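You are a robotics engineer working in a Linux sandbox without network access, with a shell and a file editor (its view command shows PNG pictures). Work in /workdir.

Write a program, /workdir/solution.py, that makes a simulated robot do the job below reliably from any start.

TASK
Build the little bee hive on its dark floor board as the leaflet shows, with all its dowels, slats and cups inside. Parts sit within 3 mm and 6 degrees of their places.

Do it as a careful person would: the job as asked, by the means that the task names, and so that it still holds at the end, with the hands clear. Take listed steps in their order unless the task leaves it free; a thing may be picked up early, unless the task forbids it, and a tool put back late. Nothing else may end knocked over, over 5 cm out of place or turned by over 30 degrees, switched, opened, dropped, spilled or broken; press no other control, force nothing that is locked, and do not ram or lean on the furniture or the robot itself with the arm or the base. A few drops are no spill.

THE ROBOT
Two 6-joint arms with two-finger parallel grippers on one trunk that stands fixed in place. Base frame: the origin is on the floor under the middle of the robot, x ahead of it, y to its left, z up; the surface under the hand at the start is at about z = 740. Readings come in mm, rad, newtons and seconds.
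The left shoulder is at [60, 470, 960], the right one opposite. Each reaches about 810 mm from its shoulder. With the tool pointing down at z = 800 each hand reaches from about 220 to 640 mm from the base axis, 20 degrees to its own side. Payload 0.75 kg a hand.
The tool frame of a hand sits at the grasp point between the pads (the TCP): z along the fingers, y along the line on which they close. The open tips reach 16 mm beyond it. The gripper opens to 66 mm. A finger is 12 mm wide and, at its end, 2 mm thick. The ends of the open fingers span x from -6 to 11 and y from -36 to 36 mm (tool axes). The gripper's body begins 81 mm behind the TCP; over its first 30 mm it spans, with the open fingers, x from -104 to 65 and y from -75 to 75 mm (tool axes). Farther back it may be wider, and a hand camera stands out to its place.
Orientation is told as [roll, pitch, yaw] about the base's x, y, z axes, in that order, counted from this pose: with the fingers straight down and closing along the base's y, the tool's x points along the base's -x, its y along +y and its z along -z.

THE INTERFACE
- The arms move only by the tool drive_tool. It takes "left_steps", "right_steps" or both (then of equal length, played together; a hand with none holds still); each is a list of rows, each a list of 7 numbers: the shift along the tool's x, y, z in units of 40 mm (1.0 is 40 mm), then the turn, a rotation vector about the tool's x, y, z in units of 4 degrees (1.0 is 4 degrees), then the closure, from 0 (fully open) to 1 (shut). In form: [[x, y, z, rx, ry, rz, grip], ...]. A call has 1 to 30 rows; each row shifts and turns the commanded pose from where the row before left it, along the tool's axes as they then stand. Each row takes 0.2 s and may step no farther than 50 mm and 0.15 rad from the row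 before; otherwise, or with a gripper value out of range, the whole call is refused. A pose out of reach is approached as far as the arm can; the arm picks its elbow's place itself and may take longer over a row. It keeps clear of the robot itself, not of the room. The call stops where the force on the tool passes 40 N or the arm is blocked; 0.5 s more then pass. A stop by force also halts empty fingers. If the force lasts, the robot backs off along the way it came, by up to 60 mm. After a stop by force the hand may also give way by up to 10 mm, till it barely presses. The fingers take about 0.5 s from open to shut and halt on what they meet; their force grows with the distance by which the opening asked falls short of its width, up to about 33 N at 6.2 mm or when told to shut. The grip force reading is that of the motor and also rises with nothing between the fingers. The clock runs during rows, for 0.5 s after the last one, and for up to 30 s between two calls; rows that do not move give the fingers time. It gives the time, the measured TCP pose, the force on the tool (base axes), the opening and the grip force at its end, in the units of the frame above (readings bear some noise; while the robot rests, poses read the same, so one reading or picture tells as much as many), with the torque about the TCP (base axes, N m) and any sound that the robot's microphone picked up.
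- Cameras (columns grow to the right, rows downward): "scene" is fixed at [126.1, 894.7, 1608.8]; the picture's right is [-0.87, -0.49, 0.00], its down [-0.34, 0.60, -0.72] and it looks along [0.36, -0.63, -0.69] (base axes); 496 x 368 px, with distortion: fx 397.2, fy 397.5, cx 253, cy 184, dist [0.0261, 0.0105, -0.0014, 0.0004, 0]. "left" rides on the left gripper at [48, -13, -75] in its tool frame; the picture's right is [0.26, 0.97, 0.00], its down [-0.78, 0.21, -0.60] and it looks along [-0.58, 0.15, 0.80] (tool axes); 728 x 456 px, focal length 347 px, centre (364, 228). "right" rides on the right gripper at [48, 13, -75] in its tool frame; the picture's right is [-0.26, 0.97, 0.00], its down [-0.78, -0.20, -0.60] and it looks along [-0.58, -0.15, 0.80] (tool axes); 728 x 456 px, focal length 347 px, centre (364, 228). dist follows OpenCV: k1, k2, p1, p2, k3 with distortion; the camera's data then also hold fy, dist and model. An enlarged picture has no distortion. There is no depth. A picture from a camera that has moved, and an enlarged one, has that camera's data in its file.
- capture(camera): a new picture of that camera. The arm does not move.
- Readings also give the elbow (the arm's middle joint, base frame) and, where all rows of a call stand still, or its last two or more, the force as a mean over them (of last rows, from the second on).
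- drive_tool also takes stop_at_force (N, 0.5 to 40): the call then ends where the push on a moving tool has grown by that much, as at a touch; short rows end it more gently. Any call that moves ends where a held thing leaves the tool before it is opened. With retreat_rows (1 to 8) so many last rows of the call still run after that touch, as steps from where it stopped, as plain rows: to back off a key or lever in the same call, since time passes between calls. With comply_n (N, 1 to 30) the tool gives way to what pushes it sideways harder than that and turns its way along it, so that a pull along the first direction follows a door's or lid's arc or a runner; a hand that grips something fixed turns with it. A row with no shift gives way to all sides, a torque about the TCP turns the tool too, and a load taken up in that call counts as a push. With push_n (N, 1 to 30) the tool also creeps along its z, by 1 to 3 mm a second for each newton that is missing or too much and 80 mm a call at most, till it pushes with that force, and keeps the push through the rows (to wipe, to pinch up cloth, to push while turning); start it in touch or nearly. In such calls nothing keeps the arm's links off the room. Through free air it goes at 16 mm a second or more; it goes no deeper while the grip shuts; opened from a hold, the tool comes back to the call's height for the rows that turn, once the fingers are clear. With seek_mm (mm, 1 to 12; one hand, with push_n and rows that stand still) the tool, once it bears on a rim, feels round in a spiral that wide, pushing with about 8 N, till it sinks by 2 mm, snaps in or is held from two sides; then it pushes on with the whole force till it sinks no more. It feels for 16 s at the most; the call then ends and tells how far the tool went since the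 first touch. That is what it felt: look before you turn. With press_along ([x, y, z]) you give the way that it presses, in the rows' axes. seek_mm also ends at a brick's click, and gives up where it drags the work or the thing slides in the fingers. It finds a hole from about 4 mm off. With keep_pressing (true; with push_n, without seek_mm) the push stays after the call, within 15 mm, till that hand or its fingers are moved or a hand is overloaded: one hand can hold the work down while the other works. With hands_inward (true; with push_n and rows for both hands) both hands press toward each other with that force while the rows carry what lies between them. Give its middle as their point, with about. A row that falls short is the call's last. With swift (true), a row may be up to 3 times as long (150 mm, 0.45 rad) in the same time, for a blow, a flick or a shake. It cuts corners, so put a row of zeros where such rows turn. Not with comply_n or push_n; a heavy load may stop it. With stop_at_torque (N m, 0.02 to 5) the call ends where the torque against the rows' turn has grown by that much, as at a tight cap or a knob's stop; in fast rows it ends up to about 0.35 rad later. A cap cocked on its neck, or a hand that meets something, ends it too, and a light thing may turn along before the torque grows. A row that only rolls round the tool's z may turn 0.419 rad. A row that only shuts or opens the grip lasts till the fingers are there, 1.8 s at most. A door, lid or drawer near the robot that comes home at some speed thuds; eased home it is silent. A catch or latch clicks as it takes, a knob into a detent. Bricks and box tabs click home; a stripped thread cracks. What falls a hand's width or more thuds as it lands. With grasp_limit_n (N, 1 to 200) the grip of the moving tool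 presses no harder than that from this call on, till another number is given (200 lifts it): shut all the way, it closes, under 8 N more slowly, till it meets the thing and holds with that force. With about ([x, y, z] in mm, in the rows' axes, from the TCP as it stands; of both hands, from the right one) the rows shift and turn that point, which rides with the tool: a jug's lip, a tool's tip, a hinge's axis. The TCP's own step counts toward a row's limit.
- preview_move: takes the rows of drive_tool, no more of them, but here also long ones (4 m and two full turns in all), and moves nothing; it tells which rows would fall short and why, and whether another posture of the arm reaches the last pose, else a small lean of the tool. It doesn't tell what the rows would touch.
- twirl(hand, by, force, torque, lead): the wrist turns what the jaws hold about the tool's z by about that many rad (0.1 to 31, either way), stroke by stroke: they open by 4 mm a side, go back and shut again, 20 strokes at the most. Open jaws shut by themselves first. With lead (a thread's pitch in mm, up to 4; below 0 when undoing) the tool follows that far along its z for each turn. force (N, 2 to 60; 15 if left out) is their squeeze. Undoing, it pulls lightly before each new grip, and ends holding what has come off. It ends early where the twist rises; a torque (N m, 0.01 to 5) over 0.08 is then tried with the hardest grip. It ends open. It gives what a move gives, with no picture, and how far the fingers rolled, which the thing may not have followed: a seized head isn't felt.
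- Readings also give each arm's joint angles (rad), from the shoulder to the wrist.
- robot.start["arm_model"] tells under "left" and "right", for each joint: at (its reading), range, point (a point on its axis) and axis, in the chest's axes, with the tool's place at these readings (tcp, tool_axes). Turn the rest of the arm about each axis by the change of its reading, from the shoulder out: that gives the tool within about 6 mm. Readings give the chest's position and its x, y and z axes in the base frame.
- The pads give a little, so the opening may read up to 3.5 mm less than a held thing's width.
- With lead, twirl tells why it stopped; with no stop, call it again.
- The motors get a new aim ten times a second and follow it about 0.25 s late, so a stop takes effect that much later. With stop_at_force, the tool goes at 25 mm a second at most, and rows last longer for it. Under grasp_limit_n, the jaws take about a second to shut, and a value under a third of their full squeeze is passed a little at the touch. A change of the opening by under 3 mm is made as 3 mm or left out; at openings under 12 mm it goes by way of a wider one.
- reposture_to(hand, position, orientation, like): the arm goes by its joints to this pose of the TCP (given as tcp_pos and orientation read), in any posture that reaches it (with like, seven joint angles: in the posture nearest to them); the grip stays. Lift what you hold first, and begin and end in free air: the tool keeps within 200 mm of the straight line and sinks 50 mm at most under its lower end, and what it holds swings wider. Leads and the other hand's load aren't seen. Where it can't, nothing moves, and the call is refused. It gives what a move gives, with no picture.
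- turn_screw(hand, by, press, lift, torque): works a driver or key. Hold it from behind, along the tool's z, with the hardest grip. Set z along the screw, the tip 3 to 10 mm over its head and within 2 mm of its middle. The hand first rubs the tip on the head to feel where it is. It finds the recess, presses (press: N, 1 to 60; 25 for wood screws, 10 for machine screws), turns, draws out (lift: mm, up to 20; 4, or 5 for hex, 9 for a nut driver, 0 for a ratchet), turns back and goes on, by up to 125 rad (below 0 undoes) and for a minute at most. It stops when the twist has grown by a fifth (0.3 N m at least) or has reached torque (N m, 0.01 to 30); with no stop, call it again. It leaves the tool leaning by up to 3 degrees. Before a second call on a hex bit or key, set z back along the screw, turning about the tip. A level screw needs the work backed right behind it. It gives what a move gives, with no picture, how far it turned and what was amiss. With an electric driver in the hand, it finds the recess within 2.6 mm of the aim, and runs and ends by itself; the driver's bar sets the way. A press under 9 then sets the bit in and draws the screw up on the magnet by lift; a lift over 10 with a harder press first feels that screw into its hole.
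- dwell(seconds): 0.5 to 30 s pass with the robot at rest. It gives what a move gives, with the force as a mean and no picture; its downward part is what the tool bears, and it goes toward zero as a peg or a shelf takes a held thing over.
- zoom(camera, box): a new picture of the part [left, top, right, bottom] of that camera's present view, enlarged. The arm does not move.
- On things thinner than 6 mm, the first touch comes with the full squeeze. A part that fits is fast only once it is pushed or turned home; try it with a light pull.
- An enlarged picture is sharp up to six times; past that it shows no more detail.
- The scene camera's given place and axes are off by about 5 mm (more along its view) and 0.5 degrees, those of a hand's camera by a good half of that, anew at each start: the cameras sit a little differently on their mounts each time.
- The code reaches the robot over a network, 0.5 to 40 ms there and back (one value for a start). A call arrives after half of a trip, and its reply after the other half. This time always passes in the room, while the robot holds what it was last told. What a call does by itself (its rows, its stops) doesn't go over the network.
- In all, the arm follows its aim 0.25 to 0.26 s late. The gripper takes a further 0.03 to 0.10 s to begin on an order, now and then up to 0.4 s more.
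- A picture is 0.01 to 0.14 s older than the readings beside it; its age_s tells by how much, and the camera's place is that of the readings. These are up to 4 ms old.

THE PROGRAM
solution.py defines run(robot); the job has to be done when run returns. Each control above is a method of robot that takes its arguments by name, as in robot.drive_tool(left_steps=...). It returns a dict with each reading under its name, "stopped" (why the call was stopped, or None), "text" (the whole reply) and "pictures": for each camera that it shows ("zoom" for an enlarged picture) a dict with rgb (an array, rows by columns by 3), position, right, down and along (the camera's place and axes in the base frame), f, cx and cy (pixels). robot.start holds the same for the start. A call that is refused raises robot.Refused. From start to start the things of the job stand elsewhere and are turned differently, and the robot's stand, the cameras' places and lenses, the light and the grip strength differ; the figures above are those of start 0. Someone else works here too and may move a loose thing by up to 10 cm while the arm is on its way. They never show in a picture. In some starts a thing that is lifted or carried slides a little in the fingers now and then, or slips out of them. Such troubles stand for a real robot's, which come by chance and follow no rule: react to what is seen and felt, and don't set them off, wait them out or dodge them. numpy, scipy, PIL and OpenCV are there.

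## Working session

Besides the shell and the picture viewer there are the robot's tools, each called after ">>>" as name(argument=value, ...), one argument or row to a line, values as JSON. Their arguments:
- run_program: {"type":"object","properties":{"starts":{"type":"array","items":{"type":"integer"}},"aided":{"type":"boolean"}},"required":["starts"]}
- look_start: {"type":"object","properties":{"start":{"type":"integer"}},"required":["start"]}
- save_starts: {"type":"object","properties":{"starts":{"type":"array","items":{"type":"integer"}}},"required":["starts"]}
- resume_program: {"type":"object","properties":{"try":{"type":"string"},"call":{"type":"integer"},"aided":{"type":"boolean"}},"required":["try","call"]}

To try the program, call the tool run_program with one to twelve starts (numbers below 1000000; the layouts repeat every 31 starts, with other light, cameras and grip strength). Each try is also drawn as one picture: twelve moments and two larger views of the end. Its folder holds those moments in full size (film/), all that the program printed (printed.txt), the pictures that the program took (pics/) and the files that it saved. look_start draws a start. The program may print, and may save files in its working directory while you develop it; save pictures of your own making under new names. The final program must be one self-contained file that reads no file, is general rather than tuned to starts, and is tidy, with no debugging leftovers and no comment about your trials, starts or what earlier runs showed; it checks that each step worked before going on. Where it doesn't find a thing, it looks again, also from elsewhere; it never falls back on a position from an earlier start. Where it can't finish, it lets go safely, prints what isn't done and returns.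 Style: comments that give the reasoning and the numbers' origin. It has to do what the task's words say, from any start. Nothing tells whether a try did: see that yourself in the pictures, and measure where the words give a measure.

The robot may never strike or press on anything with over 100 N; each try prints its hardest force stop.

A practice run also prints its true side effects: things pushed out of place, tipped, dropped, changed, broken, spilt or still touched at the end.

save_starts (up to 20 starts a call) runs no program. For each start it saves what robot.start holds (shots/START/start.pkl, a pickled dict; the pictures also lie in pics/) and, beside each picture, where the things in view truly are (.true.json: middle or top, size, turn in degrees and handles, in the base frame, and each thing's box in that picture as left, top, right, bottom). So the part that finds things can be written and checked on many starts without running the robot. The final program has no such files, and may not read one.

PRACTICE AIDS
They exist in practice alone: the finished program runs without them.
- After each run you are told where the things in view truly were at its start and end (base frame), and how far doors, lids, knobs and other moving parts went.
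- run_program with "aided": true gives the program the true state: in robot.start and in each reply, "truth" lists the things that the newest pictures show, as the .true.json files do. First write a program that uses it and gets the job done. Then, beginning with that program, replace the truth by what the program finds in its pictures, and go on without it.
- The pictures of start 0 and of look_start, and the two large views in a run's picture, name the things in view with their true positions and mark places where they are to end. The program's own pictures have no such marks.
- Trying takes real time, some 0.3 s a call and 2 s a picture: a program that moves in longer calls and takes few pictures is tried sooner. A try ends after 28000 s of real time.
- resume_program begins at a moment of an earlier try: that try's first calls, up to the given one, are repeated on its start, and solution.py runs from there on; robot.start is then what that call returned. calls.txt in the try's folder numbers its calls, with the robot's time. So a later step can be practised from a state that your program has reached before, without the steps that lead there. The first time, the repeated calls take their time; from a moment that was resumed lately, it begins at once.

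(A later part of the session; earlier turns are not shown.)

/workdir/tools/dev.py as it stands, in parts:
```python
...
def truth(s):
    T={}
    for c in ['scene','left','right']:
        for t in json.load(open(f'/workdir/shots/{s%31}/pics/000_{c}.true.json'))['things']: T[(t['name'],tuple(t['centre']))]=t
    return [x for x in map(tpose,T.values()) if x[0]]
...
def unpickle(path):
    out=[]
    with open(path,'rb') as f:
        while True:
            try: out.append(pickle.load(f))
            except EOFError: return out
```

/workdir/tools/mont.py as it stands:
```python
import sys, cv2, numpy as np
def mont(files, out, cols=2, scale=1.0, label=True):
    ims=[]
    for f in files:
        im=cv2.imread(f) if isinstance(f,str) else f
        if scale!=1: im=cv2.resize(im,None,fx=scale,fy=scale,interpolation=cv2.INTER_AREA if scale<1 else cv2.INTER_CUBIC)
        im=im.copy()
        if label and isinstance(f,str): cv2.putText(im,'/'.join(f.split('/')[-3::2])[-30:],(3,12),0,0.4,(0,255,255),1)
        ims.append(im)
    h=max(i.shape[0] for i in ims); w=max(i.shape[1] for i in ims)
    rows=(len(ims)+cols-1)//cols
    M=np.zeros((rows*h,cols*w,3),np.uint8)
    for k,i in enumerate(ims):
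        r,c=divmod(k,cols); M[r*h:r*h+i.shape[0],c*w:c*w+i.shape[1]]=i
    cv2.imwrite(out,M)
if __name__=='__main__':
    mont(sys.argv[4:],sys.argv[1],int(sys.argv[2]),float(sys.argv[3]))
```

View /workdir/runs/033_start41/film.png

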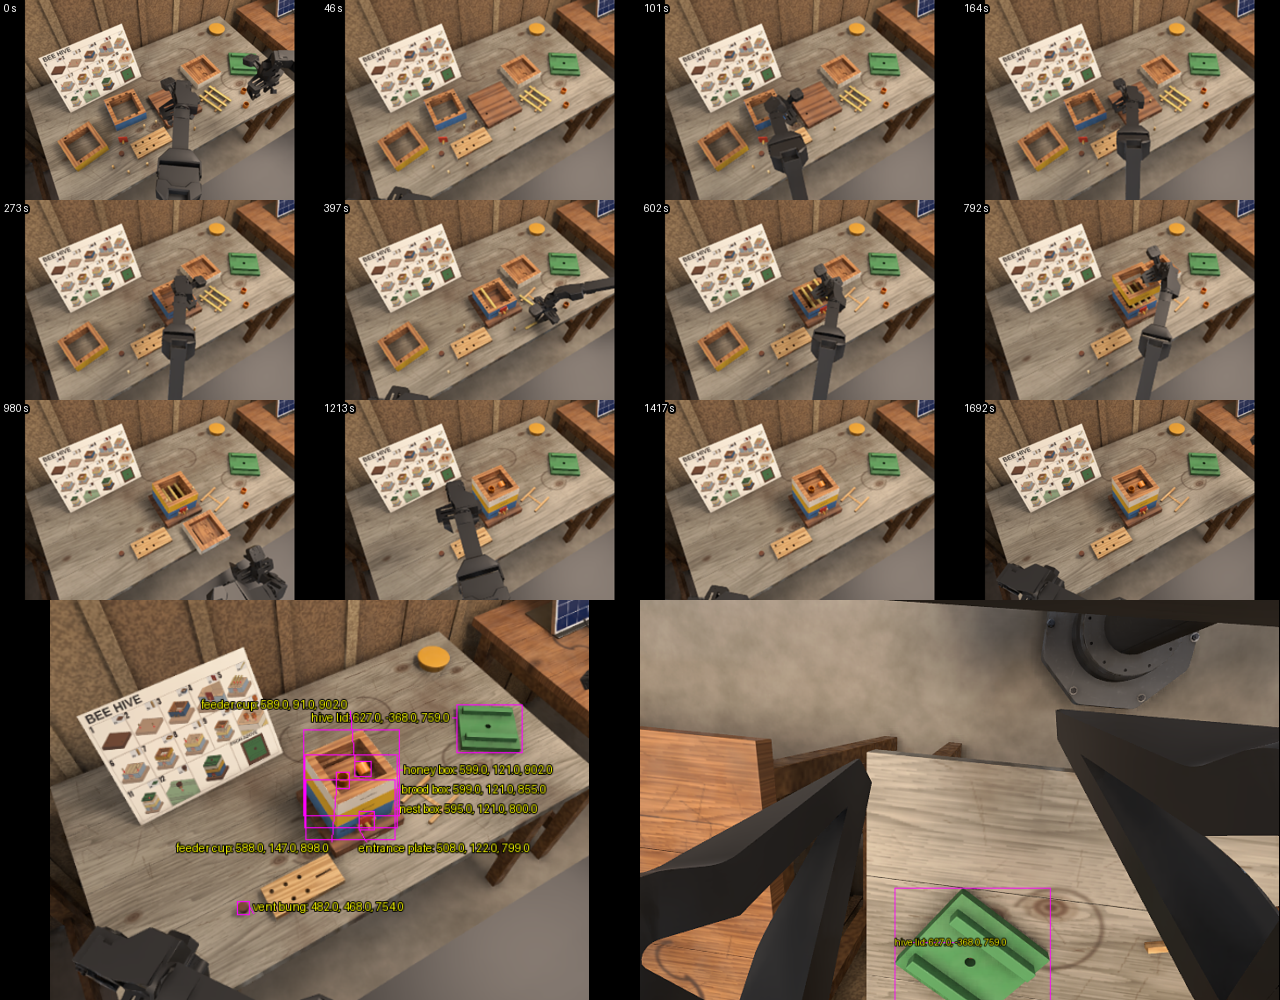

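```bash
cd /workdir && awk '$1>=585 && $1<=900' runs/033_start41/log.txt | grep -vE "^[0-9]+ +(look|  fit|   )" | cut -c1-200 | head -150
```

```text
585  swept [-0.3 -0.4  8.4  0.0 -0.2 -0.0] F [ 1.4 -0.9  0.4] h 8.4
586  in [-1.1  0.3  7.6  0.3  0.3  0.0] F [-5.7  3.5 -0.6] h 7.6
588   see attempt ne68/86 br85/196 sl86/67 sl93/54 sl90/43 do89/24
588  home [-0.6  0.3  0.1  0.3 -0.7 -0.1] F [-1.5  0.4  4.1] h 0.2
593 travel left 12 [-0.9 -0.4  0.7 -0.1  0.1 -0.2]
594   see check ne74/38 br93/188 sl96/10
594   refit dowel 88/60
594  as left 0.88 [-0.3  0.6 -0.5  0.7  1.3  0.0] F [1.0 0.3 1.7] h -0.3
594   refit dowel 88/63
594  as seated 0.88 [-0.4  0.1 -0.1  0.6  0.5 -0.0] F [1.0 0.3 1.7] h -0.1
594 CHECKPOINT step 11 t=888 cpu=64
594 LEG honey right False tilt 41 [ 693.8 -121.7  740.1] [379.3  67.9 740.0]
595 travel left 20 [-0.4 -0.1 -1.3  0.2 -0.1 -0.1]
596 travel right 22 [-2.5  2.2  1.1  0.0  0.1  0.1]
597   see take_hold li116/38 ho95/187
599  near [ 0.1 -1.4 -4.3 -0.1  0.4 -0.1]
601   see take_hold ho88/174
601  down [ 2.3  0.4  3.0  0.1 -0.1  0.2] [-7.0 -3.6  3.0]
603  near [ 1.3  0.4  1.7  0.1 -0.3  0.1]
604  down [ 2.3  1.4  4.8  0.2 -0.4  0.0] [-5.2 -3.2  1.0]
606  near [ 0.4 -1.0 -1.0  0.3  0.0 -0.2]
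607  down [ 1.7  0.7  3.9  0.1 -0.2  0.1] [-5.0 -2.8  1.7]
609  near [ 0.7 -0.1  1.6  0.2 -0.1  0.1]
610  down [ 1.9  0.3  2.4  0.1 -0.4  0.1] [-4.7 -2.9  1.5]
611 TROUBLE the fingers don't get down round the honey
611 LEG honey right False tilt 41 [ 693.7 -121.7  740.1] [379.3  67.9 740.0]
612 travel right 3 [-1.1  1.6 -0.5  0.3 -0.1 -0.1]
613   see take_hold li116/38 ho94/187
615  near [ 0.1 -0.4  0.3  0.1  0.1 -0.4]
617   see take_hold ho89/179
617  down [ 1.7  0.8  1.6 -0.0  0.1  0.0] [-7.3 -3.4  1.8]
618  gap 19.7 [ 2.4  1.8  1.5  0.2 -0.2  0.1]
620   see pick ho83/161
620 CHECKPOINT picked t=937 cpu=76
622 travel right 32 [-2.6  0.4 -2.4 -0.3 -0.3  0.3]
623   see set_down li98/21 ho83/163 re73/61 cu80/59
625  set [-1.6 -1.9  0.1 -0.2  0.3 -0.0] [-1.6 -4.0  4.0]
628 LEG honey left True tilt 28 [377.7  66.0 740.0] [593.6 115.9 880.7]
630 travel right 26 [-0.0 -1.2  0.1 -0.2 -0.1  0.1]
632 travel left 24 [-1.4 -1.4 -0.4  0.2 -0.1 -0.6]
633   see take_hold ne90/55 br88/125 ho92/312 fl83/71 tr98/66 re88/139 do89/34
635  near [ 0.2  2.5 -3.0  0.3  0.1  0.0]
637   see take_hold ne93/63 br95/47 ho86/313 fl85/23 re86/25
637  down [-0.4  0.0  0.8 -0.1  0.1 -0.0] [ 0.7 -0.3  0.7]
638  gap 19.7 [-0.4 -0.2  0.7 -0.2 -0.0  0.1]
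640   see pick ne97/34 br98/69 ho30/241 fl85/10 re85/106
640   refit honey 88/259
640 CHECKPOINT picked t=973 cpu=77
641 TROUBLE the left arm was stopped: stopped in row 4 (left hand): the held thing left the tool; the commanded pose is now the measured one
645 travel left 9 [-0.7 -1.9 -1.4 -0.1  0.7  0.3]
646   see search ne91/119 li108/139 br76/132 ho75/253 fl89/32 tr93/205 re81/73 pl87/68 cu83/63 cu81/43 bu101/36
646 LEG honey left True tilt 28 [372.8  71.9 740.0] [591.7 113.3 880.5]
647 travel left 9 [ 1.5  1.8 -1.2  0.2 -0.1  0.0]
648   see take_hold ne92/61 br89/138 ho91/313 fl83/69 tr98/82 re86/133 do92/35
650  near [ 0.4  0.2 -0.8 -0.1 -0.0  0.1]
652   see take_hold ne95/58 br97/47 ho86/316 fl85/21 re96/19
652  down [-0.4  1.6 -1.7  0.5  0.1  0.1] [0.3 0.9 2.4]
653  gap 19.7 [-0.6  1.2 -2.2  0.3 -0.0 -0.1]
655   see pick ne96/33 br98/66 ho85/247 fl83/8 re90/67
655 CHECKPOINT picked t=990 cpu=78
656 travel left 30 [-0.6 -0.4 -3.2  0.2  0.0  0.0]
657   see run ne84/31 br84/55 ho89/248 fl93/15 re83/52 cu98/10
657  ways [30.0]
660   see attempt ne89/37 br96/50 ho89/249 fl91/19 re88/45
660  rim [-1.3 -1.2 -0.1  0.0  0.3 -0.1] F [-1.7  0.6  0.0] h 16.1
661  rim [ 0.1 -0.8  0.2  0.1 -0.2 -0.2] F [ 2.3 -1.0  1.2] h 16.2
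662  swept [ 0.9 -2.2 15.5 -0.7 -0.3  0.1] F [ 3.0 -2.1  5.0] h 16.8
663  in [ 0.7 -0.8 14.8 -0.5 -0.1  0.0] F [-1.5  1.4 -1.7] h 15.7
664  stirred [-2.5  2.5  4.4  0.9  0.6  0.0] F [ 7.0 -4.9 -3.6] h 6.4
666   see attempt ne85/36 br88/23 ho88/250 fl98/21 re83/39 pl92/35
666  home [-0.7 -0.2 -0.0 -0.1  0.2  0.4] F [0.3 1.7 4.5] h 0.4
666  centre [-1.6  0.1 -0.4] aim [0.0 0.0 0.0]
667  centre [-0.6  0.5 -0.4] aim [ 1.1 -0.1  0.3]
672 travel left 10 [ 0.3  0.6  0.8  0.1 -0.0 -0.1]
673   see check br99/13 cu86/33
673   refit honey 90/289
673  as left 0.90 [ 0.0 -0.4  0.3 -0.3  0.2  0.3] F [ 1.1 -1.1  1.1] h 0.9
673   refit honey 90/289
673  as seated 0.90 [ 0.0 -0.4  0.1 -0.2  0.1  0.3] F [ 1.1 -1.1  1.1] h 0.5
673 CHECKPOINT step 12 t=1016 cpu=79
673 LEG cup right False tilt 10 [ 392.7 -198.1  740.0] [391.3 -33.1 740.0]
674 travel left 19 [-0.8 -0.4  0.5  0.0  0.1 -0.3]
675 travel right 18 [-0.9  0.7  0.0  0.3  0.2 -0.2]
676   see take_hold ne73/136 br91/26 fl85/102 tr94/20 re89/113 pl68/60 cu94/108 cu32/122
676 TROUBLE something isn't where it was
678 travel right 14 [ 0.4 -2.4  1.2 -0.1  0.2 -0.4]
679   see search li107/99 re69/40 cu78/43 cu76/49
679 LEG cup right False tilt 10 [ 392.7 -197.6  740.1] [391.3 -33.1 740.0]
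680 travel right 14 [-1.4  0.9  0.7  0.0  0.4  0.2]
681   see take_hold ne73/130 br92/23 fl89/101 tr94/28 re91/109 pl72/63 cu94/106 cu93/120
683  near [-1.0 -0.7 -1.0 -0.3 -0.0  0.2]
685   see take_hold fl88/73 re84/129 cu92/165 cu91/125
685  down [-1.8 -1.5 -3.0 -0.4  0.4  0.2] [-1.1  0.2  1.7]
687  near [-0.3  0.9 -0.1  0.0 -0.2 -0.2]
688  down [ 0.0 -0.6 -0.0  0.1 -0.1 -0.1] [0.7 0.9 0.5]
689  gap 26.5 [-0.2 -0.4 -0.2  0.3 -0.0  0.1]
691   see pick ne69/101 fl90/73 re87/90 pl63/24 cu92/106 cu92/158
691 CHECKPOINT picked t=1052 cpu=85
692 travel right 18 [ 0.8  0.2  0.3 -0.0  0.1  0.4]
693   see set_down ne93/46 fl91/91 re85/119 cu91/106
695  set [-0.1 -1.3 -0.6 -0.4 -0.1 -0.1] [-2.2 -2.8  4.8]
698 LEG cup left True tilt 28 [391.3 -34.4 740.0] [579.3 140.8 885.4]
699 travel right 25 [-0.7  0.8  1.4 -0.2 -0.2  0.3]
701 travel left 27 [-2.8  0.8 -0.7  0.1 -0.2 -0.3]
702   see take_hold ne67/105 fl95/86 re89/132 pl86/9 cu96/126
704  near [ 0.2  0.5 -0.1 -0.1 -0.1  0.1]
706   see take_hold fl100/20 re91/144 cu93/174
706  down [-0.5  1.1 -1.4  0.0  0.0  0.0] [0.2 0.5 1.3]
707  gap 26.5 [-1.0  0.6 -1.6  0.1  0.1 -0.2]
709   see pick ne72/8 fl92/61 re92/57 cu91/109
709 CHECKPOINT picked t=1083 cpu=86
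710 travel left 24 [-0.8  1.3  0.6  0.1  0.3  0.2]
711   see run br73/17 ho88/324 cu95/110
711  ways [36.0 26.4 16.3 12.9]
714   see attempt br81/57 ho93/313 cu93/100
714  rim [1.5 1.2 0.3 0.1 0.1 0.0] F [ 0.6 -0.5  0.7] h 13.7
717  swept [ 0.5 -0.1  3.2  5.2 -5.0  0.4] F [-0.5  0.2  0.8] h 5.0
718  in [-0.6 -0.1  0.4  0.5  0.1 -0.3] F [-2.3  0.8  1.1] h 0.5
720   see attempt ne93/7 br99/28 ho96/196 cu96/64
720  home [ 1.9 -2.1 -0.5 -0.3 -0.1 -0.3] F [2.5 0.1 6.9] h -0.4
725 travel left 7 [-0.1 -0.3  2.8 -0.1 -0.3 -0.1]
726   see check br98/27 ho93/368
726   refit cup 91/96
726  as left 0.91 [ 1.0 -1.7 -0.1 -0.0  0.7  0.0] F [ 6.3 -1.9 -0.4] h 0.1
726   refit cup 91/96
726  as seated 0.91 [ 0.9 -1.2  0.1  0.3  0.7  0.0] F [ 6.3 -1.9 -0.4] h 0.3
726 CHECKPOINT step 13 t=1106 cpu=86
726 LEG cup right False tilt 10 [ 467.6 -247.1  740.1] [391.3 -33.1 740.0]
727 travel left 19 [-0.6  1.1 -1.0  0.2  0.0 -0.4]
728 travel right 17 [-1.3  0.5  0.9 -0.1 -0.1  0.1]
729   see take_hold li110/98 cu93/108
731  near [ 0.8 -0.7 -0.8  0.1 -0.0  0.0]
733   see take_hold cu94/166
733  down [ 0.9 -0.5 -0.8  0.1 -0.1 -0.0] [1.4 0.4 1.6]
734  gap 26.9 [-0.1 -1.7 -1.7 -0.2  0.1 -0.2]
736   see pick li105/40 cu97/108
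736 CHECKPOINT picked t=1125 cpu=88
738 travel right 34 [ 1.2 -1.0  0.1 -0.1 -0.1  0.1]
739   see set_down ne93/45 fl89/89 re83/121 cu90/108
741  set [ 0.4 -0.2 -0.4  0.1  0.1 -0.1] [0.2 0.1 4.7]
744 LEG cup left True tilt 28 [391.7 -33.2 740.0] [577.0  87.4 885.4]
745 travel right 25 [-0.7  1.9 -1.0 -0.1 -0.1  0.1]
747 travel left 27 [-0.8 -0.7 -2.0  0.1  0.1  0.1]
748   see take_hold ne64/93 fl95/84 re89/132 pl88/9 cu95/127
750  near [ 0.4 -0.6  0.4 -0.2 -0.0 -0.2]
752   see take_hold fl100/20 re90/143 cu95/175
752  down [ 0.0 -0.2 -0.6 -0.1  0.1 -0.2] [1.2 1.2 2.0]
753  gap 26.9 [-0.4  0.1 -2.0  0.2 -0.0 -0.2]
755   see pick ne60/12 fl96/63 re90/59 cu92/110
755 CHECKPOINT picked t=1160 cpu=89
```

```bash
cd /workdir && cat src/g_bench.py src/i_skills.py
```

```text
# ---------------------------------------------------------------------------------------------
# The bench: both arms, and the things found on the table
# ---------------------------------------------------------------------------------------------

# What there is to find, big things first: they set the arms right and hide less than they show.
THINGS = dict(nest=1, brood=1, lid=1, honey=1, floor=1, tray=1, leaflet=1, slat=3, rest=1, plate=1, cup=2,
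              bung=1, dowel=6)
# Turns and shifts after which a part looks much the same, and that its marks have to tell apart.
QUARTERS, SLIDES = turn(2, rad([0, 90, 180, 270])), np.array([0, -10, 10, -20, 20])
LOOK_ALIKE = dict(nest=QUARTERS, brood=QUARTERS, honey=QUARTERS, floor=QUARTERS, lid=QUARTERS[:2],
                  tray=QUARTERS[::2], plate=QUARTERS[::2], slat=shift(x=SLIDES), rest=shift(y=SLIDES))
REST_H = 12.0


class Bench:
    def __init__(self, robot):
        self.robot, self.belief, self.parts = robot, Belief(), []
        self.arms = {hand: Arm(robot, self.belief, hand) for hand in SIDE}
        self.rng = np.random.default_rng(1)

    def all(self, kind):
        return [part for part in self.parts if part.kind == kind]

    def relief(self, without=(), hands=()):
        return Relief(pieces_of(part for part in self.parts if part not in without)
                      + [apply(arm.tool.T, piece) for arm in hands for piece in BODY + fingers(arm.gap)])

    def expected(self, part, view, extra=0):
        """How many points of the part's edges the view should show; a mark counts so much extra."""
        back = inv(view.T)
        edges = Edges(view, part, {p: back @ p.T for p in [part, *self.parts]}, 6)
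        return len(edges.uv) + extra * edges.marks.sum()

    def evidence(self, part, views, most):
        """Fits the part in the views that show most of it.  Gives the share of its edges that was
        found, and the number of marks found less those missed."""
        counts = np.array([self.expected(part, view, 10 * (part.kind == "slat")) for view in views])
        found, marks = np.zeros(2), 0.0
        for k in np.argsort(-counts)[:most]:
            if counts[k] >= max(10, 0.15 * counts.max()):
                fit = Fit(views[k], [part], self.parts, 6000)
                (share, n), (mark_share, mark_n) = fit.quality(), fit.quality(marks=True)
                found, marks = found + [share * n, n], marks + (mark_share - 0.5) * mark_n
                if share > (0.7 if part.shape.big else 0.55):
                    fit.accept()
        return found[0] / max(found[1], 15), marks

    def confirm(self, kind, T, views, sigma, former):
        """Takes up a part near T if the edges bear it out.  In doubt it is turned as it was before."""
        before, best = self.belief.save(), None
        for change in LOOK_ALIKE.get(kind, [np.eye(4)]):
            self.belief.restore(before)
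            part = Part(self.belief, kind, None, T @ change, spread(0, 0))
            self.belief.loosen(part, sigma, pose(p=T[:3, 3]))
            share, marks = self.evidence(part, views, 4)
            marks += 0 if former is None else 10 * part.T[:3, 0] @ former[:3, 0]
            note("confirm", kind, (T @ change)[:3, 3].round(), part.T[:3, 3].round(), round(share, 2), round(marks))
            if share > (0.5 if former is None else 0.6) and (best is None or marks > best[0]):
                best = marks, part, self.belief.save()
        self.belief.restore(best[2] if best else before)
        if best:
            self.parts.append(best[1])
            return best[1]

    def hunt(self, kind, views, wanted, stances=None, former=None, fallen=False):
        """Looks in these views for so many more parts of a kind; gives those that it found.  One that
        has fallen may lie on other things, or lean on those up to 30 mm high."""
        relief, shape, found = self.relief(), SHAPES[kind], []

        def allowed(T):
            reach = np.minimum(*(norm(T[:, :2, 3] - shoulder(hand)[:2, 3], axis=1) for hand in SIDE))
            free = np.abs(relief.headroom(T, shape.cloud, 0) + 15) < 17 if fallen else (
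                relief.height(T[:, :3, 3], 5) < T[:, 2, 3] + 2)
            return (reach < 900) & (T[:, 0, 3] > 150) & free

        stances = stances or [shift(z=TABLE + REST_H * (kind == "slat"))]
        palettes = [Palette(view, self.parts, self.rng) for view in views]
        aligned, least = views[0].arm.aligned, 0.25
        if kind == "rest":      # it has the table's colour, but lies under the three slats
            slats = np.array([slat.T for slat in self.all("slat")])
            guesses = [(1, upright(*slats[:, :2, 3].mean(0), TABLE, yaw_of(slats[0])))] if len(slats) == 3 else []
        elif aligned:
            guesses = candidates(shape, stances, palettes, allowed, 2 * wanted + 2, self.rng)
            least += 0.04 * len(views)
        else:                   # as yet the views don't agree with one another: each makes its own guess
            guesses = [guess for p in palettes for guess in candidates(shape, stances, [p], allowed, 1, self.rng)]
            guesses = sorted(guesses, key=lambda guess: -guess[0])[:4]
        off = 2 + np.ptp(shape.cloud[:, :2], axis=0).mean() / 20 + 15 * (not aligned)
        for score, T in guesses:
            if len(found) < wanted and (kind == "rest" or score > least and allowed(T[None])[0]):
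                note("score", round(score, 1))
                sigma = spread([off, off, 0.1], [0.1, 0.1, 2 if kind == "rest" else 6])
                if fallen and relief.height(apply(T, shape.cloud), int(off)).max() > TABLE:
                    T, sigma = relief.settle(T, shape), spread([off, off, 3], [2.5, 2.5, 6])
                if part := self.confirm(kind, T, views, sigma, former):
                    found.append(part)
                    relief = self.relief()
        return found

    def align(self, views):
        """Sets the arms right by the big parts, clearest views first.  True fits find 80 to 95 % of
        the edges; one that takes the inside of a wall for its outside finds about half."""
        big = [part for part in self.parts if part.shape.big]
        counts = np.array([[self.expected(part, view) for part in big] + [0] for view in views])
        for k in np.argsort(-counts.max(1)):
            parts = [part for part, count in zip(big, counts[k]) if count > 70]
            while parts:
                fit = Fit(views[k], parts, self.parts, 6000)
                good = [part for part in parts if fit.quality(part)[0] > 0.72]
                if good == parts:
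                    fit.accept()
                    break
                parts = good

    def missing(self):
        return {kind: count - len(self.all(kind)) for kind, count in THINGS.items() if count > len(self.all(kind))}

    def take_stock(self, views):
        """Finds what is missing.  First each arm is set right by a big part on its own side."""
        known = list(self.parts)
        for hand, arm in self.arms.items():
            own = [view for view in views if view.arm is arm]
            for kind in ("nest", "brood", "honey", "lid")[::-SIDE[hand]]:
                if own and not arm.aligned and not self.all(kind):
                    self.hunt(kind, own, 1)
                    self.align(own)
        for kind, count in self.missing().items():
            self.hunt(kind, views, count)
            if kind == "floor":
                self.align(views)
        for arm in self.arms.values():
            arm.suppose(arm.q)
        for part in self.parts:
            if part not in known:
                self.belief.loosen(part, spread([0.7, 0.7, 0], [0, 0, 0.3]))

    def find_area(self, views):
        """The table is known to be there between the things on it and up to its front edge, which is
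        the nearest line along which all views show a strong change of colour."""
        corners = np.vstack(pieces_of(self.parts))[:, :2]
        front, ys = corners[:, 0].min(), np.percentile(corners[:, 1], (2, 98))
        lines = grid(front - 200, front + 10, -250, 450, TABLE, TABLE, 5).reshape(141, -1, 3)
        change, seen = 0, 1
        for view in views:
            uv, depth = view.project(apply(inv(view.T), lines))
            shown, colours = view.free(uv) & (depth > 50), view.colours(uv)
            step, level = contrast(colours[:, :-4], colours[:, 4:])
            shown = shown[:, :-4] & shown[:, 4:]
            change, seen = change + (np.minimum(step / level, 0.4) * shown).sum(0), seen + shown.sum(0)
        edge = min(lines[0, 1:-3, 0][change / seen > 0.7 * max(change / seen)].max(), front)
        note("edge", edge, front)
        self.area = ConvexHull(np.vstack([corners, [(edge, y) for y in ys]])).equations

# ---------------------------------------------------------------------------------------------
# Skills: look, travel, pick up and set down
# ---------------------------------------------------------------------------------------------

PARKED = (-50, 240, 1080, 0)


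class Worker(Bench):
    working = None          # the arm whose turn it is

    def other(self, arm):
        return next(other for other in self.arms.values() if other is not arm)

    def travel(self, arm, T):
        goal = arm.joints_for(T)
        if slack(goal) < -0.01:
            raise Trouble("the %s arm can't reach there" % arm.hand)
        path = [arm.q]
        for q in route(arm, goal, self.relief([arm.held], [self.other(arm)])):
            if np.abs(q - path[-1]).max() > 1e-6:
                path += list(arm.rows_between(path[-1], q, 30 if arm.held else 42))
        arm.fly(path[1:] or path)
        note("travel", arm.hand, len(path), deg6(between(T, arm.tool.T)))

    def park(self, arm):
        if norm(arm.tool.T[:3, 3] - arm.polar(*PARKED)[:3, 3]) > 80:
            self.travel(arm, arm.polar(*PARKED))

    def take_turn(self, arm):
        """Only one arm works at a time; the other waits beside the table."""
        self.working = arm
        self.park(self.other(arm))

    def free_hand(self, arm):
        """Opens the empty hand fully, where there is room for that."""
        self.rise(arm, 6)
        arm.set_grip(FULL_GAP)

    def look_round(self, again=True):
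        """Looks over the whole table with both hands for what is missing; again, from other places."""
        views, aside, z = [], again * self.rng.uniform(5, 20), 1070 - again * self.rng.uniform(20, 50)
        for arm in self.arms.values():
            self.take_turn(arm)
            self.free_hand(arm)
            for k, inward in enumerate((58, 32, 5, -22)):
                for radius, tilt in ((240, -22), (370, -8), (505, 5))[::(-1) ** k]:
                    T = arm.polar(inward - aside, radius + 30 * (k == 0), z, tilt + 8 * (k == 0))
                    if slack(arm.joints_for(T)) > 0 and self.relief().headroom(T[None], hand_cloud(arm), 20) > 20:
                        self.travel(arm, T)
                        views.append(arm.picture())
        self.take_stock(views)
        return views

    def survey(self):
        for arm in self.arms.values():
            self.travel(arm, arm.polar(-22, 240, 1070, -22))
            arm.find_mount()
        views = self.look_round(again=False)
        for _ in range(2):
            if self.missing():
                views += self.look_round()
        if not self.all("floor"):
            raise Trouble("the floor board can't be found")
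        self.find_area(views)

    def in_view(self, view):
        back, shown = inv(view.T), []
        for part in self.parts:
            uv, depth = view.project(apply(back @ part.T, part.shape.points[::7]))
            if (((uv > 0) & (uv < view.size)).all(1) & (depth > 20) & (depth < 450)).any():
                shown.append(part)
        return shown

    def match(self, view, skip=()):
        """Corrects the belief by a view.  Gives, for each part that should show, the share of its
        edges that were found and their number.  Parts that don't fit have no say."""
        shown = self.in_view(view)
        parts, seen = [p for p in shown if p.kind != "leaflet" and p not in skip], {}
        while parts:
            fit = Fit(view, parts, shown)
            seen.update({part: fit.quality(part) for part in parts})
            good = [part for part in parts if seen[part][0] > 0.5 and seen[part][1] > 5]
            if all(seen[part][1] <= 5 for part in parts if part not in good):
                fit.accept()
                break
            parts = good
        picture_note(view, fit if parts else None, seen)
        return seen

    def look(self, arm, skip=()):
        """Takes a picture and matches it.  A part that plainly isn't there is noted as lost."""
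        def hive_share(seen):
            shares, counts = np.array([(0.6, 10), *(seen[part] for part in seen if part.built)]).T
            return shares @ counts / counts.sum()

        view, floor = arm.picture(), self.all("floor")[0]
        state_note(self, view)
        before = self.belief.save()
        seen = self.match(view, skip)
        if hive_share(seen) < 0.55:         # the hive may have been pushed along
            after = self.belief.save()
            self.belief.restore(before)
            self.belief.loosen(floor, spread([6, 6, 0], [0, 0, 2.5]))
            again = self.match(view, skip)
            if hive_share(again) > 0.62:
                seen = again
            else:
                self.belief.restore(after)
        for part, (share, count) in seen.items():
            if part is not arm.held and not part.built and count > 25:
                part.lost = share < (0.55 if part.lost else 0.35)
        floor.lost = hive_share(seen) < 0.4 or floor.lost and hive_share(seen) < 0.65
        return view, seen

    def refit(self, view, part, sigma, about=None):
        """Allows that the part has moved by about sigma, and keeps that only if its edges bear it out."""
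        before = self.belief.save()
        self.belief.loosen(part, sigma, about)
        fit = Fit(view, [part], self.in_view(view), 6000)
        share, count = fit.quality()
        note("  refit", part.kind, "%.0f/%d" % (100 * share, count))
        if share > 0.55 and count > 10:
            fit.accept()
            return share
        self.belief.restore(before)
        return 0

    def look_in_hand(self, arm, give):
        """Looks at the held part, which may have given by so many mm, and at what lies round it.
        Where hardly any of it shows, it is taken to be as it was."""
        part, pads = arm.held, arm.tool.T @ shift(z=8)
        self.belief.loosen(part, give * spread([1, 0.1, 1], [0.3, 2, 0.3]), pads)
        before = part.local  # dev
        view, seen = self.look(arm)
        share, count = seen.get(part, (0, 0))
        if share < 0.6 and not self.refit(view, part, spread([4, 0.3, 4], [1, 8, 1]), pads) and count > 30:
            raise Trouble("the %s isn't in the hand as it was taken" % part.kind)
        note("   slid", deg6(untwist(shift(z=-8) @ part.local @ inv(before) @ shift(z=8))))

    def rise(self, arm, clear=12):
        """Goes straight up till what the hand holds is clear of all that is near, or it could open."""
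        cloud = np.vstack([hand_cloud(arm), *(finger_cloud(gap) for gap in (45, FULL_GAP) if not arm.held)])
        up = clear - self.relief([arm.held]).headroom(arm.tool.T[None], cloud, 5)[0]
        if up > 0:
            arm.go(shift(z=up) @ arm.tool.T, 10)

    def go_to_see(self, parts, at, distance, seen_from=()):
        """Takes a hand to where it sees the parts round a point best, and not from where they have
        been seen.  The hand at work is liked better than the one that is parked."""
        eyes = np.reshape([view.T[:3, 3] for view in seen_from] + [[0, 0, 0]], (-1, 3))
        for arms in ([self.working], self.arms.values()):
            options = [(cost + 5 * np.exp(-(norm(eyes - T[:3, 3], axis=1).min() / 150) ** 2), arm, T)
                       for arm in arms for cost, T in vantages(self, arm, parts, at, distance)]
            if options:
                _, arm, T = min(options, key=lambda option: option[0])
                self.take_turn(arm)
                self.free_hand(arm)
                self.travel(arm, T)
                return arm
        raise Trouble("no hand can look at the %s" % parts[0].kind)

    def locate(self, part, sign, views):
        """Hunts in these views for the part, which is known by sign, as if its place had been forgotten.
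        A loose one is sought on the table and on the tops of what stands near.  Tells if it was found."""
        known, before, former = self.parts, self.belief.save(), sign.T
        self.parts = [p for p in known if p is not part and not (p.built and part.built)]
        near = [p for p in self.parts if p.shape.blocks.size and norm((p.T - former)[:2, 3]) < 200]
        levels = {TABLE} | {2 * round(apply(p.T, p.shape.pieces[0])[:, 2].max() / 2) for p in near}
        for z in [former[2, 3]] if part.built else sorted(levels):
            if found := [p.T for p in self.hunt(sign.kind, views, 1, [shift(z=z)], former, not part.built)]:
                break
        self.belief.restore(before)
        self.parts = known
        if found:
            T = found[0] @ inv(former) @ part.T
            raised = 1 + 3 * (T[2, 3] > TABLE + 2)
            self.belief.put(part, None, T, spread([2, 2, 0.3 * raised], [0.2 * raised, 0.2 * raised, 1]))
            part.lost = False
            note("FOUND", part.kind, deg6(between(former, found[0])), found[0][:3, 3], "lean %.1f" % np.degrees(lean_of(T)))
        return bool(found)

    def search(self, part, anew=False):
        """Finds a lost part, or finds any part anew.  The hive is known by its topmost big part."""
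        group = [p for p in self.parts if p.built] if part.built else [part]
        sign = max(group, key=lambda p: (p.shape.big, p.T[2, 3]))
        former, views = sign.T, []
        for offset in [(0, 0, 0), (0, 0, 0), *ring(130, 0, 5)]:
            try:
                arm = self.go_to_see([sign], former[:3, 3] + offset, 330, views)
            except Trouble:
                continue
            views.append(self.look(arm)[0])
            if not (part.lost or anew) or len(views) > 1 and (self.locate(part, sign, views) or not part.lost):
                return
        if part.built:
            raise Trouble("the hive can't be found")
        self.parts.remove(part)
        self.look_round()

    def take_hold(self, part, leg):
        """Closes the fingers on the part; gives the twist by which they missed the planned grasp."""
        arm, how = leg.arm, HANDLING[part.kind]

        def tool(z=0):
            """So high over the grasp; if the part leans, along the faces that the fingers will bear on."""
            T = part.T @ leg.grasp
            return pose(p=z * (UP - T[2, 1] * T[:3, 1])) @ T

        self.take_turn(arm)
        arm.ask_gap(how.opening)
        clear = np.vstack(pieces_of([part]))[:, 2].max() + 6 - apply(tool(), FINGER[0])[:, 2].min()
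        hovers = np.array([tool(clear + up) @ shift(z=-back)        # the best view first
                           for up, back in ((15, 30), (30, 15), (30, 0), (15, 0), (0, 0))])
        self.travel(arm, hovers[np.argmax(np.minimum(slack(arm.joints_for(hovers)), 0.02))])
        view, seen = self.look(arm)
        part.lost = seen.get(part, (0,))[0] < 0.55 and not self.refit(view, part, spread([4, 4, 0.3], [0.3, 0.3, 4]))
        if any(p.lost for p in self.parts):
            raise Trouble("something isn't where it was")
        arm.go(tool(clear + 12), 20)
        for attempt in range(4):
            for _ in range(3):
                arm.approach(tool(clear))
                off = between(tool(clear), arm.tool.T)
                note(" near", deg6(off))
                if norm(off[:2]) < 2.5:
                    break
            arm.fly(arm.line(tool(clear), tool(), 7), onward=True)
            if attempt == 0:
                self.look(arm)
            off = between(tool(), arm.tool.T)
            note(" down", deg6(off), arm.force)
            if part.lost:
                raise Trouble("the %s isn't between the fingers" % part.kind)
            if norm(off[:2]) < 2.5 and abs(off[2]) < 2.2:
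                break
            arm.go(tool(clear))
        else:
            raise Trouble("the fingers don't get down round the %s" % part.kind)
        off = untwist(inv(arm.tool.T) @ tool())
        arm.set_grip(0)
        note(" gap", arm.gap, deg6(between(tool(), arm.tool.T)))
        if abs(arm.gap - how.width + 1) > 3:
            part.lost = True
            raise Trouble("the fingers missed the %s" % part.kind)
        return off

    def pick(self, part, leg):
        arm, off = leg.arm, self.take_hold(part, leg)
        self.belief.put(part, arm.tool, twist(off * [1, 0, 1, 0, 1, 0]) @ inv(leg.grasp), spread(0, 0))
        self.belief.loosen(part, spread([0.5, 0.3, 0.7], [0.6, 0.5, 0.6]), arm.tool.T @ shift(z=8))
        arm.held, arm.load = part, HANDLING[part.kind].kg
        arm.go(shift(z=30) @ arm.tool.T, 10)
        self.look_in_hand(arm, 0.8)

    def release(self, arm, opening):
        """Eases the arm where it stands, so that it doesn't spring when the fingers open."""
        arm.held, arm.way = None, 0 * arm.way
        arm.follow([arm.q])
        arm.set_grip(opening)
        self.rise(arm)

    def let_go(self, arm, parent):
        self.belief.attach(arm.held, parent)
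        self.release(arm, HANDLING[arm.held.kind].opening)

    def shake(self):
        """Pushing may have moved the hive on the table, and each box on its dowels."""
        for part in self.parts:
            if part.built and part.shape.big:
                self.belief.loosen(part, spread([1, 1, 0], [0, 0, 0.4]) * (1 if part.kind == "floor" else 0.6))

    def set_down(self, arm, end):
        """Stands the held part on the table."""
        part = arm.held

        def tool(z):
            return shift(z=z) @ end @ inv(part.local)

        self.travel(arm, tool(25))
        self.look_in_hand(arm, 0.4)
        arm.approach(tool(4))
        arm.follow(arm.line(tool(4), tool(0), 2), -3 * UP, onward=True)
        note(" set", deg6(between(end, part.T)), arm.force)
        self.let_go(arm, None)
        self.belief.put(part, None, on_table(part.T), spread([1.5, 1.5, 0.2], [0.1, 0.1, 1]))
```

```bash
cd /workdir && awk '$1>=755 && $1<=900' runs/033_start41/log.txt | cut -c1-200 | head -70; python3 - <<'E'
import sys; sys.path.insert(0,'tools')
from dev import *
R=unpickle('runs/033_start41/replies.pkl')
for c,n,k,r in R:
    if c in (641,755,756,757,758):
        print(c,n,{a:(len(b) if isinstance(b,list) else b) for a,b in k.items()}, r['stopped'], np.array(r.get('left_tcp_pos')), r.get('left_finger_gap'))
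for c,T in unpickle('runs/033_start41/truth.pkl'):
    if 750<c<790:
        T=T['things'] if isinstance(T,dict) else T
        print(c,[(t['centre'],t.get('tilt'),t.get('size')) for t in T if 'cup' in t['name']])
E
```

```text
755   see pick ne60/12 fl96/63 re90/59 cu92/110
755    slid [-1.4  0.1 -0.8 -0.0 -0.5  0.0]
755 CHECKPOINT picked t=1160 cpu=89
756    REPLY stopped in row 23 (left hand): the held thing left the tool; the commanded pose is now the measured one left joints allow a turn about the tool's z of: [2.793, -3.142] | stopped in row 23
756 TROUBLE the left arm was stopped: stopped in row 23 (left hand): the held thing left the tool; the commanded pose is now the measured one
760 travel left 9 [-0.4  1.1 -2.7  0.1  0.4  0.2]
761   see search ne98/30 br95/68 ho95/259 fl80/23 cu79/25 cu37/58
763 travel left 17 [-1.8 -0.1 -1.9  0.2  0.6 -0.5]
764   see search ne85/15 br96/86 ho94/261 tr100/6 cu83/34 cu43/43
764 score 0.5
764 confirm cup [592.0  92.0 893.0] [590.0  87.0 887.0] 0.47 0
764 score 0.5
764 confirm cup [587.0  71.0 893.0] [587.0  71.0 893.0] 0.43 -10
764 score 0.4
764 confirm cup [584.0 107.0 893.0] [584.0 107.0 893.0] 0.47 -9
764 score 0.4
764 confirm cup [586.0 117.0 904.0] [577.0 116.0 902.0] 0.43 0
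764 score 0.3
764 confirm cup [536.0 149.0 923.0] [536.0 149.0 923.0] 0.43 0
766 travel left 7 [-0.9 -1.6  1.5  0.4 -0.2 -0.0]
767   see search ne94/6 br100/66 ho95/349 cu88/64 cu35/81
767 score 0.5
767 confirm cup [ 913.0 -375.0  740.0] [ 913.0 -375.0  740.0] 0.31 -9
767 score 0.4
767 confirm cup [ 945.0 -432.0  740.0] [ 945.0 -432.0  740.0] 0.04 -10
767 score 0.9
767 confirm cup [585.0  80.0 892.0] [585.0  80.0 892.0] 0.47 1
767 score 0.9
767 confirm cup [592.0  84.0 892.0] [589.0  86.0 887.0] 0.4 -4
767 score 0.9
767 confirm cup [586.0  95.0 892.0] [586.0  86.0 889.0] 0.49 -8
767 score 0.6
767 confirm cup [567.0 114.0 892.0] [570.0 108.0 895.0] 0.49 -4
767 score 0.4
767 confirm cup [519.0 135.0 925.0] [519.0 135.0 925.0] 0.37 6
769 travel left 8 [ 1.1  0.5 -1.9 -0.0 -0.3  0.0]
770   see search ne97/30 li104/87 br96/44 ho96/214 fl71/27 cu86/48 cu34/61
770 score 0.5
770 confirm cup [ 916.0 -385.0  740.0] [ 916.0 -385.0  740.0] 0.24 10
770 score 0.5
770 confirm cup [ 905.0 -373.0  740.0] [ 905.0 -373.0  740.0] 0.23 -8
770 score 0.4
770 confirm cup [ 947.0 -399.0  740.0] [ 947.0 -399.0  740.0] 0.23 9
770 score 0.4
770 confirm cup [ 938.0 -433.0  740.0] [ 938.0 -433.0  740.0] 0.15 9
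770 score 1.2
770 confirm cup [586.0  95.0 892.0] [586.0  86.0 889.0] 0.41 -8
770 score 1.2
770 confirm cup [586.0  83.0 892.0] [584.0  85.0 889.0] 0.44 -5
770 score 1.0
770 confirm cup [586.0  98.0 892.0] [582.0 110.0 891.0] 0.42 7
770 score 1.0
770 confirm cup [577.0 102.0 892.0] [574.0 108.0 893.0] 0.45 -8
772 travel left 9 [ 1.4  0.9 -0.3 -0.0  0.1  0.0]
773   see search ne77/141 br93/101 ho91/183 fl88/114 tr95/144 re90/58 pl69/65 cu74/20 cu46/22
773 score 0.5
773 confirm cup [ 908.0 -370.0  740.0] [ 908.0 -370.0  740.0] 0.33 -2
773 score 0.5
773 confirm cup [ 956.0 -396.0  740.0] [ 956.0 -396.0  740.0] 0.32 9
773 score 1.3
773 confirm cup [587.0  90.0 892.0] [586.0  86.0 889.0] 0.45 2
773 score 1.1
773 confirm cup [583.0 100.0 892.0] [583.0 100.0 892.0] 0.36 10
773 score 1.0
773 confirm cup [580.0  84.0 892.0] [580.0  85.0 891.0] 0.44 6
773 score 0.9
773 confirm cup [573.0 104.0 892.0] [571.0 108.0 892.0] 0.4 -7
775 travel left 11 [-0.1  0.4 -1.0  0.1  0.1  0.2]
776   see search br94/26 ho95/246 re78/21 cu87/75 cu25/78
776 score 0.7
641 drive_tool {'left_steps': 30} stopped in row 4 (left hand): the held thing left the tool; the commanded pose is now the measured one [381.9  10.8 878.2] 0.0
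755 capture {'camera': 'left'} None None None
756 drive_tool {'left_steps': 23} stopped in row 23 (left hand): the held thing left the tool; the commanded pose is now the measured one [583.6  96.0 966.1] 0.0
757 drive_tool {'left_steps': 1} None [583.9  96.3 965.8] 0.0
758 drive_tool {'left_steps': 1} None [584.1  95.6 965.8] 13.9
752 [([401.0, -27.0, 753.0], 0, [28.0, 28.0, 26.0]), ([588.0, 147.0, 898.0], 0, [28.0, 28.0, 26.0])]
755 [([399.0, -26.0, 782.0], 1, [28.0, 28.0, 26.0]), ([588.0, 147.0, 898.0], 0, [28.0, 28.0, 26.0])]
761 [([589.0, 91.0, 902.0], 71, [28.0, 28.0, 26.0]), ([588.0, 147.0, 898.0], 0, [28.0, 28.0, 26.0])]
764 [([589.0, 91.0, 902.0], 71, [28.0, 28.0, 26.0]), ([588.0, 147.0, 898.0], 0, [28.0, 28.0, 26.0])]
767 [([589.0, 91.0, 902.0], 71, [28.0, 28.0, 26.0]), ([588.0, 147.0, 898.0], 0, [28.0, 28.0, 26.0])]
770 [([589.0, 91.0, 902.0], 71, [28.0, 28.0, 26.0]), ([588.0, 147.0, 898.0], 0, [28.0, 28.0, 26.0])]
773 [([589.0, 91.0, 902.0], 71, [28.0, 28.0, 26.0]), ([588.0, 147.0, 898.0], 0, [28.0, 28.0, 26.0])]
776 [([589.0, 91.0, 902.0], 71, [28.0, 28.0, 26.0]), ([588.0, 147.0, 898.0], 0, [28.0, 28.0, 26.0])]
779 [([589.0, 91.0, 902.0], 71, [28.0, 28.0, 26.0]), ([588.0, 147.0, 898.0], 0, [28.0, 28.0, 26.0])]
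782 [([589.0, 91.0, 902.0], 71, [28.0, 28.0, 26.0]), ([588.0, 147.0, 898.0], 0, [28.0, 28.0, 26.0])]
784 [([589.0, 91.0, 902.0], 71, [28.0, 28.0, 26.0]), ([588.0, 147.0, 898.0], 0, [28.0, 28.0, 26.0])]
786 [([589.0, 91.0, 902.0], 71, [28.0, 28.0, 26.0]), ([588.0, 147.0, 898.0], 0, [28.0, 28.0, 26.0])]
788 [([589.0, 91.0, 902.0], 71, [28.0, 28.0, 26.0]), ([588.0, 147.0, 898.0], 0, [28.0, 28.0, 26.0])]
```

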